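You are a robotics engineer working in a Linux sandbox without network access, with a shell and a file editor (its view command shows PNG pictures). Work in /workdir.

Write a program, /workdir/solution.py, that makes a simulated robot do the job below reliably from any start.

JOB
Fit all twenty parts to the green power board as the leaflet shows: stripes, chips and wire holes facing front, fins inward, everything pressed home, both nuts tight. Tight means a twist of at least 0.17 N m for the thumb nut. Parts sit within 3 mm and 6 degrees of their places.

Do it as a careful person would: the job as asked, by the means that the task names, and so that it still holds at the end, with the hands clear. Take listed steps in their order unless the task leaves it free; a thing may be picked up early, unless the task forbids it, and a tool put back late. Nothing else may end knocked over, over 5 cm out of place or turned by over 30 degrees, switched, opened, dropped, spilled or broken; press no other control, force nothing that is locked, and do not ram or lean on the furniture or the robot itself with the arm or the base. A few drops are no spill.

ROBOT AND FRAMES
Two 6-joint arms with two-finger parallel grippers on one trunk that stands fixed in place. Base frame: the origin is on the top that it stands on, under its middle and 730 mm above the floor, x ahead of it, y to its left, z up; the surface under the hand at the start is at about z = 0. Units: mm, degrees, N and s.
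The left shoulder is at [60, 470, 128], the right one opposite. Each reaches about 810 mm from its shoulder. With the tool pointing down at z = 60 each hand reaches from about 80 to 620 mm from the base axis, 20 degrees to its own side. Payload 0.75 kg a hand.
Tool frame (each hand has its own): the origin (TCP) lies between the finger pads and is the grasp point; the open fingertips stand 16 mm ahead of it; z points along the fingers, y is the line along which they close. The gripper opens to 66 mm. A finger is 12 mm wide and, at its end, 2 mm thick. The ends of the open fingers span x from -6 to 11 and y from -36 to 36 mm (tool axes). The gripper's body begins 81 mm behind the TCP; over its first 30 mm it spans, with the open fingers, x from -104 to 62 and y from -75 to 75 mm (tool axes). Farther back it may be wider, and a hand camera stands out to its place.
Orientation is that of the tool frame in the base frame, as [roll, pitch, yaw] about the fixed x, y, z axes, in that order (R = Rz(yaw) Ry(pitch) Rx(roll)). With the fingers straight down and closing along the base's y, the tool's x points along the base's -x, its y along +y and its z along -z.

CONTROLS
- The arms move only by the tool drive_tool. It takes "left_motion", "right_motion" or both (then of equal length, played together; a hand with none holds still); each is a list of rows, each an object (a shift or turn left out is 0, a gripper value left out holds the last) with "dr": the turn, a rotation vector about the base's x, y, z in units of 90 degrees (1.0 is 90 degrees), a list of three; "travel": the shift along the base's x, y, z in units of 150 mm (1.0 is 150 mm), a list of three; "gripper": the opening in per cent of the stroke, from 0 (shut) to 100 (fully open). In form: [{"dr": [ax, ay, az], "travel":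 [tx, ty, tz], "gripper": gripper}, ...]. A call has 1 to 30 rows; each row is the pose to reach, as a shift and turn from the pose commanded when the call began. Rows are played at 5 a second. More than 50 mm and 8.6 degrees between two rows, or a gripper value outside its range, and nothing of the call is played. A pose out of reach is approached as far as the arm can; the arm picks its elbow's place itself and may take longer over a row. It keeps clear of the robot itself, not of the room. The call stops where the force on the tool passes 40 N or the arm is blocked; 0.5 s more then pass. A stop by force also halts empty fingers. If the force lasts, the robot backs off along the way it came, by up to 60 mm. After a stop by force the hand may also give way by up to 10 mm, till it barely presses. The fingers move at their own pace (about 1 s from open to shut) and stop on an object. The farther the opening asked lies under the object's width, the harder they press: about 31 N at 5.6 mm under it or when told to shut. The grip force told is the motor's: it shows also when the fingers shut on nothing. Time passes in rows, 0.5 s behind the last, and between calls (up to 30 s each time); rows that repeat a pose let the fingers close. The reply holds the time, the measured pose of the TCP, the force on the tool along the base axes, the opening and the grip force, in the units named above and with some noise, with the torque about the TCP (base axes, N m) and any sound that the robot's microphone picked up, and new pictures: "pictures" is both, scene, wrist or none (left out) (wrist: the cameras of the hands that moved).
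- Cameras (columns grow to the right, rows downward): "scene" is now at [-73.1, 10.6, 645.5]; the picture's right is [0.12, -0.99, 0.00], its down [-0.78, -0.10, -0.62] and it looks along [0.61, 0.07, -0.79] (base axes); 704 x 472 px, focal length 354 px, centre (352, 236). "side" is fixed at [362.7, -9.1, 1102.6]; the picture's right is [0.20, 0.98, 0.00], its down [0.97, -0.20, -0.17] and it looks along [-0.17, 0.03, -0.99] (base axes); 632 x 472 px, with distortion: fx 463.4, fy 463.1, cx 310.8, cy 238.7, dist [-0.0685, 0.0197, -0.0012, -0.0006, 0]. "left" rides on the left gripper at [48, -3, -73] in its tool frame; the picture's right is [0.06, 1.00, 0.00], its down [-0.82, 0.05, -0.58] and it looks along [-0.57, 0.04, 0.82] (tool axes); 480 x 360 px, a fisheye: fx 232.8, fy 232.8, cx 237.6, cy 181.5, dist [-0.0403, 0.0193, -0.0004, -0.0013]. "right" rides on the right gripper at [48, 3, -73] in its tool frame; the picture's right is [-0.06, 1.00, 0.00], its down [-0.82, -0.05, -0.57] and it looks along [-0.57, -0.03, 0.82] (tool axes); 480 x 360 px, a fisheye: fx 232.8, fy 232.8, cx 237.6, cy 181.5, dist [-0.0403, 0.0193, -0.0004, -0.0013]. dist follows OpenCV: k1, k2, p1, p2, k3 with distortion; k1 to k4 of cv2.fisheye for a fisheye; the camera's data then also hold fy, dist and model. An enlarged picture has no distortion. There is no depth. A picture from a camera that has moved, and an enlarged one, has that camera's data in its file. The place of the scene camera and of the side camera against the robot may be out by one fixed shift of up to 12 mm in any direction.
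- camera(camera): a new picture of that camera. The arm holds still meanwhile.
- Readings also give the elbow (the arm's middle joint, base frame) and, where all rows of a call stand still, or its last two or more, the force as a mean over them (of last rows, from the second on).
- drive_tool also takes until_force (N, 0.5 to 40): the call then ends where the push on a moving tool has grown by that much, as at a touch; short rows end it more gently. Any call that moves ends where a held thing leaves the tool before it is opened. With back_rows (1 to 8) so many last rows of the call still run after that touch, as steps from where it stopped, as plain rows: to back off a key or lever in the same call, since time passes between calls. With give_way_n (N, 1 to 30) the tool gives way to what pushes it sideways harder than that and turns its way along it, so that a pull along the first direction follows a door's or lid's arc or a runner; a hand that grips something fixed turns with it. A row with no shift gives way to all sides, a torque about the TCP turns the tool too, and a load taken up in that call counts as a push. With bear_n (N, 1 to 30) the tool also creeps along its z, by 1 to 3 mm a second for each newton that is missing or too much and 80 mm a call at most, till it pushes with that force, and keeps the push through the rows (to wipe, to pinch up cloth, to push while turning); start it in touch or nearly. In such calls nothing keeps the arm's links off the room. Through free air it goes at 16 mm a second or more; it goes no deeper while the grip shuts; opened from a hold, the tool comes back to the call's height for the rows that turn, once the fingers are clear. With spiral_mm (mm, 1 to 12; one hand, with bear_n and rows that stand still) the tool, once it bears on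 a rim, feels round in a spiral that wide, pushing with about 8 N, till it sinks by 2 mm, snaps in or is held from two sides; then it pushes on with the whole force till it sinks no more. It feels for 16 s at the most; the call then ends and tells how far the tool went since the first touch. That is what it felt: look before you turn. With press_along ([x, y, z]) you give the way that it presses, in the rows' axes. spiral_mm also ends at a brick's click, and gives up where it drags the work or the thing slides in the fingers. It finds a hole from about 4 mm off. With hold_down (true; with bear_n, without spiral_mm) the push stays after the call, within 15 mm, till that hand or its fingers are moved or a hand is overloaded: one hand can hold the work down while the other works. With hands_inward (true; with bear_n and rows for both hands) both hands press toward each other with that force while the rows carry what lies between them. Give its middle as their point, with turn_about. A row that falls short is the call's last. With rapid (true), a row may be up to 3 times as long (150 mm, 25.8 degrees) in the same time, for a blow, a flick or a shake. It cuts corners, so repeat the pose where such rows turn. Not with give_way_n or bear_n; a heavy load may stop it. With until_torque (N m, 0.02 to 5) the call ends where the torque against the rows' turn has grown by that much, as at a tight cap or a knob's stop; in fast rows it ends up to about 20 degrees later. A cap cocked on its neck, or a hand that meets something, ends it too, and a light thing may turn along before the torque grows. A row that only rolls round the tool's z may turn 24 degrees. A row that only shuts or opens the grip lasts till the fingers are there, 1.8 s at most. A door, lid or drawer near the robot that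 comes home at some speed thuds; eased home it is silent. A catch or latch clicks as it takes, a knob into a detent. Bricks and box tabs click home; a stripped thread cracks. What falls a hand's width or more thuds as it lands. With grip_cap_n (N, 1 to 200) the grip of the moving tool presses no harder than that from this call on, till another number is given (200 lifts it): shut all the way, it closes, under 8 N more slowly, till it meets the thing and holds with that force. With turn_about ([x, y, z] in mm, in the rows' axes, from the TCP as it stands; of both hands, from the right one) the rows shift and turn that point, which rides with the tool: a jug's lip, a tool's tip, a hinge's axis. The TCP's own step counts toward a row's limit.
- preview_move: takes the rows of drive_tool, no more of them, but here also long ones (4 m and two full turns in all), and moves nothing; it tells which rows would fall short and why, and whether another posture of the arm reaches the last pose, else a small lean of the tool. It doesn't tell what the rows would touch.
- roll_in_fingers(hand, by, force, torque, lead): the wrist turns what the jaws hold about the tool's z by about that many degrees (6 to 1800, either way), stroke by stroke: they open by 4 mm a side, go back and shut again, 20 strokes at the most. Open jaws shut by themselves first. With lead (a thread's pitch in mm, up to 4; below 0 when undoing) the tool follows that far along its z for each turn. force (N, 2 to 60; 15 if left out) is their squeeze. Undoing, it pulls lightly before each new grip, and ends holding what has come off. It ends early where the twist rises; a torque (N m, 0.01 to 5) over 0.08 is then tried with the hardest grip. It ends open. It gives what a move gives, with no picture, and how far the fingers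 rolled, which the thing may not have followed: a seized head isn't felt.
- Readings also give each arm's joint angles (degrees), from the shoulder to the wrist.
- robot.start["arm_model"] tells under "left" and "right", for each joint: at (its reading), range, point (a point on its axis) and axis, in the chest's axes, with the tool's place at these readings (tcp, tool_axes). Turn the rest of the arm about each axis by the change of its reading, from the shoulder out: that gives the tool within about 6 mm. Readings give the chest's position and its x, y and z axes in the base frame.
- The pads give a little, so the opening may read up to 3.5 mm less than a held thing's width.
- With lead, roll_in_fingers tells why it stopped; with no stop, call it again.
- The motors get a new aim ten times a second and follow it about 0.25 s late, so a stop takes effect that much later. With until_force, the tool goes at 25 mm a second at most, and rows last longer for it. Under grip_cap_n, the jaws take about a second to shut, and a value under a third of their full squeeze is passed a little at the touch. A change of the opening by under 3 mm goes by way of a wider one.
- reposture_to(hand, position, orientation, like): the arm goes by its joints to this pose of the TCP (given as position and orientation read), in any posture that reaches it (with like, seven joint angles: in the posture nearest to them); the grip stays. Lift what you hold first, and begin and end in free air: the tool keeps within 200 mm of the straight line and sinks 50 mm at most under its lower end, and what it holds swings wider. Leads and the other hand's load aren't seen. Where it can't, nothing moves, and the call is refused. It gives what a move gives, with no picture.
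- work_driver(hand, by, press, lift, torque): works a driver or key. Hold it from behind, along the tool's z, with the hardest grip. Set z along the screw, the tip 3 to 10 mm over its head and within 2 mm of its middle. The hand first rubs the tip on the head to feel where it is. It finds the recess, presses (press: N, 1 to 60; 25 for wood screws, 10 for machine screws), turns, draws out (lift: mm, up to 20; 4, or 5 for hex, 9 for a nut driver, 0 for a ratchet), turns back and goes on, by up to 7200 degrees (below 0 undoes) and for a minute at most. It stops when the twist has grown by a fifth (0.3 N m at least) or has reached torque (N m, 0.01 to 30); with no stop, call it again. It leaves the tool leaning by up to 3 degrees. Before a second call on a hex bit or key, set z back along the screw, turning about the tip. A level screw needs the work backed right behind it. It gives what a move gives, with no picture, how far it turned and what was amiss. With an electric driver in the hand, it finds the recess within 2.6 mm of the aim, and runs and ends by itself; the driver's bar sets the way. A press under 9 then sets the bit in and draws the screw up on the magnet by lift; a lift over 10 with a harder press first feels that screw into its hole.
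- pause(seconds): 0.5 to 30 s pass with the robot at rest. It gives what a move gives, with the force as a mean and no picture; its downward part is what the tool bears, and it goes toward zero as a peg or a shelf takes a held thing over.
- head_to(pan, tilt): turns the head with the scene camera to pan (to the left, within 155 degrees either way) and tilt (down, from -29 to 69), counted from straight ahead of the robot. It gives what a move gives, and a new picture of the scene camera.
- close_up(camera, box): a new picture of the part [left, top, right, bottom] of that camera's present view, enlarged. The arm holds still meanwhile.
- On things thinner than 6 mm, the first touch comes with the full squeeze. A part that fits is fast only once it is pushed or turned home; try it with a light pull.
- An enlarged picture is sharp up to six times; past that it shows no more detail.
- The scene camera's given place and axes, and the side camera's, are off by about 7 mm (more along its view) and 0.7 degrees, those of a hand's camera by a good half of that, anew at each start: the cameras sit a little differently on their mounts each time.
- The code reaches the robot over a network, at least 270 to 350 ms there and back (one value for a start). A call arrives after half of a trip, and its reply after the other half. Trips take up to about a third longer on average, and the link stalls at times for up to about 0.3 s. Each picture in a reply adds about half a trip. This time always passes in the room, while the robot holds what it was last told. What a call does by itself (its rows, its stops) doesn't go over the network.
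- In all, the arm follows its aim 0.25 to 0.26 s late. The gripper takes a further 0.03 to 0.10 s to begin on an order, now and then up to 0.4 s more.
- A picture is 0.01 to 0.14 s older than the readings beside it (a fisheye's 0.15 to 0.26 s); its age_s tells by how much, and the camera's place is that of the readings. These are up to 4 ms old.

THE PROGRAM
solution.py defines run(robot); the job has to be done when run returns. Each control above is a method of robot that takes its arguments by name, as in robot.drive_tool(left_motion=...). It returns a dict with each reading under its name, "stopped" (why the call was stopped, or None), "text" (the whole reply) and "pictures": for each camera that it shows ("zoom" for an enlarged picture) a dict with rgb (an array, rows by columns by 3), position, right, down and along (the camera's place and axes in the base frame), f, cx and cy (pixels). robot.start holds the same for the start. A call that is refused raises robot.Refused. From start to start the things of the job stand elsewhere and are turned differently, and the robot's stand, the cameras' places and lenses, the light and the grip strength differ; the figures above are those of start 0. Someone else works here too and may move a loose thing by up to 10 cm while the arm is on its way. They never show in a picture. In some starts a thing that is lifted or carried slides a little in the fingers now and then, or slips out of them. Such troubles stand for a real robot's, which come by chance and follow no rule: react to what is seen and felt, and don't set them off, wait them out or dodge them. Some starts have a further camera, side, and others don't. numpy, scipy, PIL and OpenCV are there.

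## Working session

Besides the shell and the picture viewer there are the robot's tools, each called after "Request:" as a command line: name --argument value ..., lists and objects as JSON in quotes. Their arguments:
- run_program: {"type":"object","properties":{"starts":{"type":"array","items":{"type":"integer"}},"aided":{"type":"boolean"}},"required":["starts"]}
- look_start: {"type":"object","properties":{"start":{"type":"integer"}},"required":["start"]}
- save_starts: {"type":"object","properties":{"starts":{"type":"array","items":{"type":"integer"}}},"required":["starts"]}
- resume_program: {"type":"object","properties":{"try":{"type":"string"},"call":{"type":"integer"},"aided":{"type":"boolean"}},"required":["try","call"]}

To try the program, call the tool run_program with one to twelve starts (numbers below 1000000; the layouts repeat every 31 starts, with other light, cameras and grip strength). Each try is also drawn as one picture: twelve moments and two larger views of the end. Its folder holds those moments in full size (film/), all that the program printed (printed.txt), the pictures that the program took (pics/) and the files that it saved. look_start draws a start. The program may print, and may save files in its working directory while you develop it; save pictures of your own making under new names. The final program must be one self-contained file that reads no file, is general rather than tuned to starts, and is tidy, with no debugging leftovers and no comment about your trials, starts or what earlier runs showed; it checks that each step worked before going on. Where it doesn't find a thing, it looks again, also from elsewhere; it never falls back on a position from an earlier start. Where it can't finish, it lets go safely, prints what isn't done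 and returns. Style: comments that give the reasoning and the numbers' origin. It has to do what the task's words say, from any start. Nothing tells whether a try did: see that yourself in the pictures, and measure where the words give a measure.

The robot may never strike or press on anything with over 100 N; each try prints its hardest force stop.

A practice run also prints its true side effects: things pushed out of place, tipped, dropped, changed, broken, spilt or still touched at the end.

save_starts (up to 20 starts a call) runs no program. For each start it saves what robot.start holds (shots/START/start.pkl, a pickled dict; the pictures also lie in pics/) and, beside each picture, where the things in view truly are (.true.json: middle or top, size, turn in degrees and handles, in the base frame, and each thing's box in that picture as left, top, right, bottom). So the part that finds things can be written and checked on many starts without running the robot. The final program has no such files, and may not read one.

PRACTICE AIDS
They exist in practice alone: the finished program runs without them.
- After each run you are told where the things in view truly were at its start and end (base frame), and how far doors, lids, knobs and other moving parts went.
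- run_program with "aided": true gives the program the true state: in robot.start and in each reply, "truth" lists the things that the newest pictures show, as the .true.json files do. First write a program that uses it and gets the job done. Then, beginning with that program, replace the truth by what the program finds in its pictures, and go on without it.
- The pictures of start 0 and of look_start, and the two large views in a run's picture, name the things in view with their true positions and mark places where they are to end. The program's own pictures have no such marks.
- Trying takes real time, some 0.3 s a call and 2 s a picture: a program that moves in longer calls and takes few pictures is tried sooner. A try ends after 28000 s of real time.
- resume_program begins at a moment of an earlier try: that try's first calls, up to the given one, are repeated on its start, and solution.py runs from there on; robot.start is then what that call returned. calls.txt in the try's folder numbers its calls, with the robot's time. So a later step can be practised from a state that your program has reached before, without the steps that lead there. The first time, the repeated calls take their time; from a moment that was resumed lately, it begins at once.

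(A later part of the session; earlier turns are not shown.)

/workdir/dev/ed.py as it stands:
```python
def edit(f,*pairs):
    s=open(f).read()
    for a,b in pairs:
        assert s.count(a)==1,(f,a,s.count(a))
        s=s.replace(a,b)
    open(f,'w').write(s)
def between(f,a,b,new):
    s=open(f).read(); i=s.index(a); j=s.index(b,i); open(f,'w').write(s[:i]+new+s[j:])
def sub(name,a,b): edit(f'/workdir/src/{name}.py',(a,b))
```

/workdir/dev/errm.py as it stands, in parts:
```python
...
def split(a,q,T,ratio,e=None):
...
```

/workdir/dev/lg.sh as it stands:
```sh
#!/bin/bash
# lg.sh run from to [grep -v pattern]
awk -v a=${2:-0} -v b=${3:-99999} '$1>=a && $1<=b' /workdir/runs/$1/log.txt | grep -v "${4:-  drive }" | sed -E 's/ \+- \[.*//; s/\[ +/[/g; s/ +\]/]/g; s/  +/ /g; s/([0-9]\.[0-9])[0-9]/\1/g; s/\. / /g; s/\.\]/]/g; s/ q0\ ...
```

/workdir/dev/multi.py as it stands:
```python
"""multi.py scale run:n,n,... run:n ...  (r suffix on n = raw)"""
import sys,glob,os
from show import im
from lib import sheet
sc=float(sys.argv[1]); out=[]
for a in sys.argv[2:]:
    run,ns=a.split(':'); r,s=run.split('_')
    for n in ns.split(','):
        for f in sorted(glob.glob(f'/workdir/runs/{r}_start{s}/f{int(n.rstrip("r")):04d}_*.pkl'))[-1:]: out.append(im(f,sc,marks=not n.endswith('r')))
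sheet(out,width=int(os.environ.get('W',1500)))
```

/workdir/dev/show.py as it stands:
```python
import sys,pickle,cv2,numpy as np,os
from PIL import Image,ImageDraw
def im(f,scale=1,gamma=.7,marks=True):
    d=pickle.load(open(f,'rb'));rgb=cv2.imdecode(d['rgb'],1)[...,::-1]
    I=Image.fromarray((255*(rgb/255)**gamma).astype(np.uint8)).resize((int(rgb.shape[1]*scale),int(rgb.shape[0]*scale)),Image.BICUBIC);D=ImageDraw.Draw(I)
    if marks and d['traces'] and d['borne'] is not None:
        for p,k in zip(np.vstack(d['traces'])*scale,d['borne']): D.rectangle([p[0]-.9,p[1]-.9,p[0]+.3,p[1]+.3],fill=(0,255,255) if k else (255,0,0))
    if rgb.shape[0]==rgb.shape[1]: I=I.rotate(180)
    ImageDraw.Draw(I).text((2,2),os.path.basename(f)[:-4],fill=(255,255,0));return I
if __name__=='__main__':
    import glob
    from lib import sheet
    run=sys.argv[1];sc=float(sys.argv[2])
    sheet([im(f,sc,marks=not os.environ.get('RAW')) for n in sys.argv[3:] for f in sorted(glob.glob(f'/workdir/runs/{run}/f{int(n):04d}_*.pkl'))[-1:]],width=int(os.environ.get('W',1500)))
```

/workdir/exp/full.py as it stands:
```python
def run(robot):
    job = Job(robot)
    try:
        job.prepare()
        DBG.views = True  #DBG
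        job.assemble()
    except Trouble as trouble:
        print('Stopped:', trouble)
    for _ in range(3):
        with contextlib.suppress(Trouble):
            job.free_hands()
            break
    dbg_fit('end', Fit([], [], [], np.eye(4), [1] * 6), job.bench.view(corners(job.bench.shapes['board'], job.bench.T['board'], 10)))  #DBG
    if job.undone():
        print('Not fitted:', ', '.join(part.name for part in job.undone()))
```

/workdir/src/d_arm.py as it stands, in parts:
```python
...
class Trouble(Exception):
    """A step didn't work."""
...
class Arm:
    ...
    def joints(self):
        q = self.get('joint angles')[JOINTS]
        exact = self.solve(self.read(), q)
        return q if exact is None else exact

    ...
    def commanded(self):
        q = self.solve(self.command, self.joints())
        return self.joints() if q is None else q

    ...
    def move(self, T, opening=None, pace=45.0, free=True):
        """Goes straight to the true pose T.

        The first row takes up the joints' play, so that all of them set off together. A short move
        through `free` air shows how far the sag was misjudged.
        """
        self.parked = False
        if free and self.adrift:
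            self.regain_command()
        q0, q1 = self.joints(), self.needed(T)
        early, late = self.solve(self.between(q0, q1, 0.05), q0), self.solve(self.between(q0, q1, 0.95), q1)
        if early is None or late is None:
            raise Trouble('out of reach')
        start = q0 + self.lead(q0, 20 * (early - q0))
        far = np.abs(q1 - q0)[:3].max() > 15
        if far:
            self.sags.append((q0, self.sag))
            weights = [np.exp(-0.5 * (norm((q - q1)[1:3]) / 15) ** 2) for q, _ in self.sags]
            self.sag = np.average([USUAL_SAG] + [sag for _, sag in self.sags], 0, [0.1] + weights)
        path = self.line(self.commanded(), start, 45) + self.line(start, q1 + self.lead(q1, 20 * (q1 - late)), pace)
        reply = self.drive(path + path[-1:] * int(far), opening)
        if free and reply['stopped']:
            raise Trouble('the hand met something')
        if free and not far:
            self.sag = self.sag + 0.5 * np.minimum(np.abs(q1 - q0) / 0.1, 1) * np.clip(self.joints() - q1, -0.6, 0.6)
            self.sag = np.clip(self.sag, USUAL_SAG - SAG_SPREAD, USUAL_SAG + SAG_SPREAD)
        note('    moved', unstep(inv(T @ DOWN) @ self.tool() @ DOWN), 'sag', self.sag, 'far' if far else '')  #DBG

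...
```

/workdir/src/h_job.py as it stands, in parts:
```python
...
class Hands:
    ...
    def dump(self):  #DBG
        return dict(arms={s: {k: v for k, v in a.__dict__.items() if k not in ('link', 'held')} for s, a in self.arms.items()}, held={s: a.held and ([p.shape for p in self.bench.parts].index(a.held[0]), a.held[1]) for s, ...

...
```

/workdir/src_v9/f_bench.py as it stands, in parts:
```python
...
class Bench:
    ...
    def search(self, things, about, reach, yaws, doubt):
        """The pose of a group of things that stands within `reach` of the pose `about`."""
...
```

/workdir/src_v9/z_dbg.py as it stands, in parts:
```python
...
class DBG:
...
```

```bash
cd /workdir/dev; cat > cards.py <<'EOF'
import sys,glob,re,numpy as np
def vec(l): return np.array(re.search(r'\[([^\]]*)\]',l).group(1).split(),float)
for r in sys.argv[2:]:
    for f in sorted(glob.glob(f'/workdir/runs/{r}_*/log.txt')):
        name='';row=[];lasth=None
        for l in open(f):
            m=re.search(r' GRIP (.*?) \[',l)
            if m: name=m.group(1); row=[]
            if not re.search(sys.argv[1],name): continue
            if ' hold ' in l: lasth=vec(l)
            if ' sink ' in l: v=vec(l); row.append('(%.1f %.1f %.1f)'%tuple(v[:3]))
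            if 'SPIRAL' in l: row.append('SP%.1f'%float(l.split()[-1]))
            if ' pressed ' in l: w=l.split(); row.append('p%s:%.1f'%(w[3],float(w[4])))
            if ' drive ' in l and 'snap' in l: row.append('SNAP')
            if ('RETRY' in l or 'RESULT' in l) and row:
                print(f.split('/')[-2].replace('_start','_'),name[:4],'h',lasth[[0,2,3,4]].round(1),*row,'FAIL' if 'RETRY' in l else 'ok %s'%vec(l)[[1,2,3]].round(1)); row=[]
EOF
python cards.py card 036 040 | cut -c1-170; sed -n '/^def card/,/^def clamp\|^def table/p' ../src/c_models.py | head -30; grep -n "socket" ../src/c_models.py
```

```text
036_31 red  h [-0.5 -0.2  0.7 -0.2] (0.3 1.6 4.5) (0.6 0.9 1.7) (0.6 0.9 1.6) SNAP p12:-2.1 ok [-0.2  3.7  1.1]
036_31 blue h [ 0.5  0.8  0.8 -0.2] (0.1 0.1 4.9) (0.2 1.0 2.8) (0.0 1.2 2.0) SNAP p12:-1.9 ok [-0.   0.1  0.3]
036_32 red  h [ 1.  -0.2  1.1  0.7] (0.3 0.9 6.2) (0.8 1.6 6.0) SP2.4 p12:1.6 p18:1.5 p25:1.1 FAIL
036_32 red  h [ 0.  -0.6  1.2 -6. ] (0.5 1.1 7.5) (-0.2 0.9 4.5) (0.2 0.5 2.5) SNAP p12:-1.4 ok [0.2 0.7 0.6]
036_32 blue h [0.6 0.5 1.3 1.1] (-0.1 1.2 6.8) SP1.1 p12:0.6 SNAP p18:-1.0 ok [-0.2 -0.6  1.4]
036_33 red  h [1.1 0.4 1.2 0.7] (-0.3 0.2 6.0) (-0.3 -0.4 3.2) SNAP p12:-0.8 ok [-0.  -0.3 -0.2]
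036_33 blue h [ 0.2  0.8  1.  -0.2] (-0.3 -0.1 5.5) (-0.0 0.0 3.2) SNAP p12:-1.4 ok [ 0.  -0.2  0.1]
036_34 red  h [ 0.7 -0.6  0.8 -1.3] (-0.1 0.3 5.9) (0.1 0.8 1.4) (-0.0 0.6 0.9) SNAP p12:-1.0 ok [0.  1.1 1.3]
036_34 blue h [-1.   0.6  0.5  0.2] (-0.2 -0.1 5.7) (0.1 0.6 2.9) (0.1 0.5 2.3) SNAP p12:-2.1 ok [-0.2  2.3  1.9]
036_35 red  h [ 1.4 -1.3  0.2 -0.4] (-0.6 -0.0 4.6) (-0.6 -0.2 2.1) (-0.5 -0.2 1.9) SNAP p12:-1.3 ok [ 0.  -0.5  0.4]
036_35 blue h [-0.2 -0.3  0.3 -0.1] (-0.2 0.4 6.3) (0.1 0.2 3.5) SNAP p12:-1.2 ok [-0.  -0.3  0.5]
036_36 red  h [ 0.9  0.2  1.3 -0.7] (0.3 0.7 5.0) (0.3 1.0 2.6) (0.0 1.1 1.6) SNAP p12:-1.6 ok [-0.   2.5  1.2]
036_36 blue h [-0.2 -0.   1.1 -0.9] (0.3 0.7 3.1) (0.2 0.7 3.0) SNAP p12:-1.0 ok [0.  2.  1.3]
036_37 red  h [-0.6 -0.6  0.6  0.1] (1.5 1.8 6.7) (2.3 2.6 6.2) SNAP SP-1.2 ok [0.4 0.1 0.1]
036_37 blue h [ 1.2 -0.6  0.7  0.7] (0.2 0.5 7.2) (0.7 -0.8 4.4) p12:1.9 p18:1.7 p25:-0.8 FAIL
036_37 blue h [-1.1 -3.4 -0.4 -0.7] (-0.1 0.9 6.9) (-0.2 1.2 2.5) (0.0 1.4 2.5) p12:1.8 p18:1.7 p25:-4.4 FAIL
036_37 blue h [ -0.3 -12.   -1.7  -9.7] (0.2 1.0 6.5) (0.6 0.2 5.0) SNAP p12:-2.0 ok [ 0.4  1.6 -1.3]
036_38 red  h [ 0.6  0.8  1.5 -1.2] (-0.3 0.8 6.4) (0.4 1.3 3.8) SNAP p12:-1.0 ok [ 0.1  0.3 -0.1]
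036_38 blue h [-0.2  0.5  1.  -0.7] (0.0 -0.7 5.3) (-0.2 -0.2 3.8) SNAP p12:-1.3 ok [-0.1  0.4  0.8]
036_39 red  h [-0.6  0.1  0.8 -0.8] (0.4 0.9 6.1) (0.2 0.5 2.8) (0.3 0.5 2.6) SNAP p12:-0.7 ok [0.2 0.3 0.6]
036_39 blue h [0.5 0.6 0.6 0.1] (-0.1 0.5 5.4) (0.0 1.0 2.2) (0.0 1.0 2.1) SNAP p12:-1.2 ok [0.2 0.6 0.6]
036_40 red  h [ 0.5 -1.1 -1.1 -0.9] (-0.1 1.0 5.7) (0.2 0.7 3.3) SNAP p12:-1.5 ok [ 0.3  3.6 -2.1]
036_40 blue h [-0.   0.   0.3 -0.3] (-0.1 0.3 6.0) (0.1 0.7 4.5) SNAP p12:-1.3 ok [0.  1.  0.3]
036_41 red  h [ 0.1  1.5  1.6 -1.2] (-0.2 0.6 5.0) (-0.1 0.6 4.6) SNAP p12:-0.9 ok [0.2 0.7 0.2]
036_41 blue h [-0.7  1.1  1.2  0.2] (-0.1 2.2 7.8) (0.9 2.9 5.1) p12:1.0 p18:0.8 p25:0.5 FAIL
036_41 blue h [-0.2 -1.4  2.5 -1.8] (0.5 1.4 9.3) (0.9 1.0 4.1) (1.2 1.4 4.0) p12:2.3 p18:-0.0 p25:-0.4 FAIL
036_41 blue h [-0.4 -2.5  1.2 -2.8] (0.4 0.8 5.9) (0.8 0.5 2.2) (0.8 0.4 2.2) p12:1.4 p18:1.1 p25:0.8 FAIL
036_41 blue h [-0.6 -2.3  0.9 -1. ] (1.9 1.2 11.1) SP-0.3 p12:-0.7 SNAP p18:-1.8 ok [-0.2 -0.1  1.5]
040_62 red  h [-0.3  0.4  1.4 -0.3] (0.2 0.8 5.8) (-0.1 0.8 2.0) (-0.1 0.8 1.0) SNAP p12:-2.8 ok [ 0.1 -1.2 -0.8]
040_62 blue h [ 0.5  1.7  1.4 -0.9] (0.6 0.1 5.0) (0.7 0.5 2.0) (0.7 0.5 1.9) SNAP p12:-1.4 ok [ 0.  -0.2  1.2]
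040_63 red  h [ 0.6 -0.9  0.6 -0.6] (-0.1 -0.5 5.6) (-0.2 0.7 3.9) SNAP p12:-0.4 ok [-0.1  0.8  0.7]
040_63 blue h [-1.5  3.8  0.9 -7.8] (0.3 0.2 5.4) p12:2.1 p18:1.9 p25:1.4 FAIL
040_63 blue h [ 0.7 -0.9  0.7 -7.6] (-0.3 0.2 5.3) (-0.2 0.7 3.3) SNAP p12:-0.6 ok [-0.1  2.   1. ]
040_64 red  h [ 0.3 -0.2  0.6 -0.3] (0.4 0.5 6.0) (-0.3 0.2 3.2) SNAP p12:-2.6 ok [-0.1 -0.3  0.8]
040_64 blue h [-0.7  0.7  1.1 -1.2] (-0.2 0.6 5.1) (-0.2 0.6 2.4) (-0.2 1.0 0.7) SNAP p12:-2.1 ok [ 0.  -0.   0.6]
040_65 red  h [ 0.5 -0.4  1.2 -0.6] (-0.3 -0.2 5.1) (-0.2 0.7 2.5) (-0.1 0.6 2.4) SNAP p12:-1.5 ok [-0.  -1.3 -0.5]
040_65 blue h [ 0.2  0.1  1.2 -0.3] (-0.1 -0.1 6.9) (0.2 0.2 4.6) SNAP p12:-1.0 ok [-0.  -0.3  0.9]
040_66 red  h [-0.1 -1.2  0.3 -0.4] (-0.1 1.5 6.2) (0.1 1.3 4.8) SNAP p12:-0.8 ok [0.  0.2 0.4]
040_66 blue h [ 0.5  0.5  0.3 -0.4] (0.1 0.5 5.9) (0.3 0.9 2.8) (0.3 0.9 2.6) SNAP p12:-1.6 ok [ 0.2  0.1 -0.6]
040_67 red  h [ 0.2 -0.   0.9 -0.9] (0.2 0.8 3.1) SNAP (0.2 0.9 0.2) ok [ 0.2  0.7 -0.5]
040_67 blue h [-0.1 -0.1  0.6 -0.2] (-0.2 1.8 6.0) (0.1 0.7 2.8) (0.1 0.9 1.2) SNAP p12:-1.0 ok [ 0.2 -0.   0.6]
040_68 red  h [-0.2 -0.8  0.8 -0.7] (0.2 0.7 5.9) (-0.1 0.6 3.9) SNAP p12:0.0 ok [0.2 0.8 0. ]
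040_68 blue h [-0.4 -0.7  1.  -1. ] (0.4 -0.2 6.3) (0.6 0.5 3.9) SNAP p12:-0.2 ok [-0.   0.1  0.1]
040_69 red  h [ 0.2 -0.8  0.3  0.4] (-0.1 -0.1 5.2) (-0.3 -0.2 3.3) SNAP p12:-1.5 ok [-0.1 -0.5  1.1]
040_69 blue h [-0.5  0.5  0.4 -0.3] (-0.2 -0.6 5.3) (-0.2 0.4 2.9) (-0.1 0.4 2.7) SNAP p12:-2.1 ok [ 0.1 -0.8 -1. ]
040_71 red  h [-1.   1.1 -1.4 -0. ] (-0.9 -1.9 6.6) (-0.4 1.4 4.1) p12:1.6 p18:1.3 p25:0.7 FAIL
040_71 red  h [-0.8 -1.  -1.5 -4.5] (0.1 -1.6 7.7) (-0.0 -0.8 4.3) (0.0 -0.3 4.0) p12:2.6 p18:1.6 p25:0.6 FAIL
040_71 red  h [-1.8  1.   1.9 -3.4] (-1.8 -0.6 7.5) (-1.3 -1.5 1.3) (-2.0 -2.4 -0.1) p12:-1.4 p18:-1.5 p25:-2.4 FAIL
040_71 red  h [-1.8  1.2  1.8 -1. ] (-0.7 -0.1 7.0) (-1.5 0.3 1.3) (-1.0 0.0 -0.5) p12:-3.0 p18:-3.3 p25:-3.6 FAIL
040_71 red  h [-2.2  3.  -1.7 -4.8] (0.2 0.5 3.5) (0.3 0.3 3.3) p12:3.2 p18:2.8 p25:2.3 FAIL
040_71 red  h [-1.6  1.6 -2.6 -1. ] (1.1 -0.3 6.6) SNAP (1.0 -1.2 -0.7) ok [-0.2 -0.1  0.3]
040_71 blue h [-0.6 -0.   1.  -0.8] (-0.2 0.5 5.6) (-0.1 0.8 3.2) SNAP p12:-1.3 ok [ 0.1 -0.2 -0.1]
040_72 red  h [-0.4 -0.7  1.1 -0.4] (0.3 1.2 6.3) (0.4 0.3 2.7) (0.3 0.5 1.6) SNAP p12:-0.7 ok [-0.   0.4  0.4]
040_72 blue h [-0.6  0.8  1.1 -0.2] (0.1 0.6 5.9) (-0.1 0.7 0.8) SNAP p12:-1.4 ok [-0.   0.4 -0.1]
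040_73 red  h [ 0.8  0.8  1.5 -0.2] (0.9 1.6 6.5) (0.5 0.7 1.4) SNAP (0.5 0.5 -0.5) ok [0.2 0.1 0.1]
040_73 blue h [-0.8  2.   1.5 -0.2] (0.2 0.2 5.8) (0.2 0.7 2.8) (0.3 0.8 2.4) SNAP p12:-1.9 ok [0.2 0.  0.5]
169:    def socket(x, y, half_x, half_y, height, wall_x, wall_y, colour):
173:    socket(P('sb.x', -14), P('sb.y', -100), P('s.hx', 5), P('sb.hy', 26), P('s.h', 8), P('s.wx', 3.5), P('s.wy', 4), WHITE)
174:    socket(P('sr.x', -47), P('sr.y', -94), P('s.hx', 5), P('sr.hy', 20), P('s.h', 8), P('s.wx', 3.5), P('s.wy', 4), WHITE)
175:    socket(P('st.x', -79), P('st.y', -118), P('st.hx', 8), P('st.hy', 13), P('st.h', 9), P('st.wx', 3), P('st.wy', 3), LIME)
```

```bash
cd /workdir/dev; for p in "striped" "terminal" "fuse"; do echo $p; python cards.py "$p" 036 040 > /tmp/c.txt; grep -oE "SNAP (p[0-9]+|SP|\()" /tmp/c.txt | sort | uniq -c | tr '\n' ' '; echo; grep -E "FAIL|p18" /tmp/c.txt | cut -c1-170; done; cd ..; W=140 dev/lg.sh 040_start69 679 730 | grep -E "FOUND|GRIP|RESULT|TROUBLE"; cd dev; python multi.py 0.7 040_69:669,678 040_64:290,299
```

```text
striped
     25 SNAP SP      61 SNAP p12       1 SNAP p18       1 SNAP p25 
036_31 stri h [ 0.1  0.2  0.3 -0.3] (-0.1 -0.1 6.2) (-0.1 -0.2 5.6) SP1.1 p12:-0.0 p18:-0.1 SNAP p25:-0.5 ok [ 0.1  1.3 -0.9]
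036_38 stri h [ 2.2 -0.6  0.6  2.9] (-0.7 1.7 3.7) (-0.1 -0.4 2.5) p12:-1.0 SNAP p18:-1.7 ok [ 0.3  1.1 -0.2]
040_69 stri h [0.6 0.3 0.4 1. ] (0.5 -0.5 3.6) (0.5 -0.4 3.5) p12:2.7 p18:1.1 p25:-1.7 FAIL
terminal
     10 SNAP SP      14 SNAP p12 
fuse
      1 SNAP (       1 SNAP SP      21 SNAP p12       1 SNAP p18 
036_37 fuse h [-3.1  2.2  0.8 -6.7] (-0.4 -0.4 2.0) (-0.2 0.5 0.7) p12:-1.8 p18:-6.8 p25:-7.0 FAIL
036_37 fuse h [ 0.1 -8.2  0.9  2. ] (-0.2 0.4 6.2) (-0.1 1.1 4.1) p12:3.1 p18:3.1 p25:3.1 FAIL
036_37 fuse h [ 0.2 -9.3  0.9  3.8] (0.1 0.4 6.1) (0.3 0.8 4.4) p12:4.4 p18:4.5 p25:4.5 FAIL
036_37 fuse h [ 0.2 -9.3  0.9  3.7] (0.0 -0.0 5.0) (0.0 0.2 4.4) p12:4.4 p18:4.4 p25:4.3 FAIL
036_39 fuse h [-3.4  2.4  0.  -6.2] (-0.2 0.7 4.2) (0.1 0.7 1.8) (-0.1 1.0 0.5) p12:-2.8 SNAP p18:-4.3 ok [-0.4  1.1  0.4]
040_64 fuse h [-0.3 -0.8  0.2  0. ] (0.1 1.2 5.5) (0.4 1.5 3.6) p12:1.7 p18:1.3 p25:-0.0 FAIL
704 1196s FOUND striped capacitor 4 stray [117.5 120.1 3.8 -1.0 0.1 -61.5]
705 1196s GRIP striped capacitor 4 [('left', 0.0, 30, [0, 0, 12, 0, 0, -90])]
```

View /workdir/tmp/m.png

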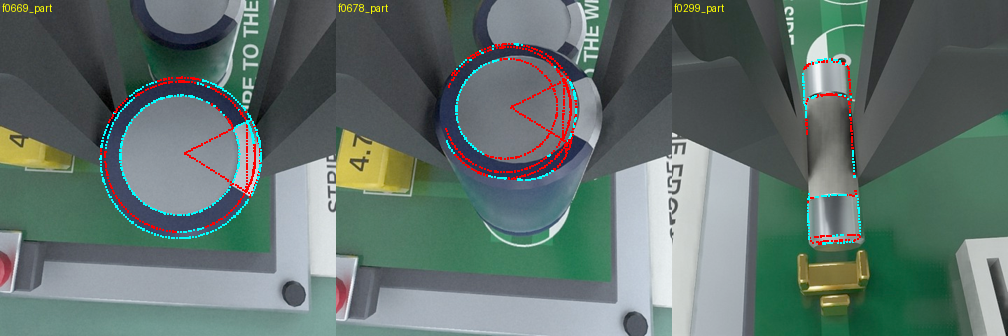

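```bash
cd /workdir/dev; cat > e9.py <<'EOF'
from ed import *
sub('d_arm', '''        if free and reply['stopped']:
            raise Trouble('the hand met something')
''', '''        _pk.dump((DBG.n, self.side, free, far, bool(self.held), q0, q1, 20 * (q1 - late), self.joints(), self.commanded(), self.sag, pace, bool(reply['stopped'])), open('moves.pk', 'ab'))  #DBG
        if free and reply['stopped']:
            raise Trouble('the hand met something')
''')
EOF
python e9.py; cd ..; python build.py exp/full.py; cp -r src src_v10
```

```text
(no output)
```

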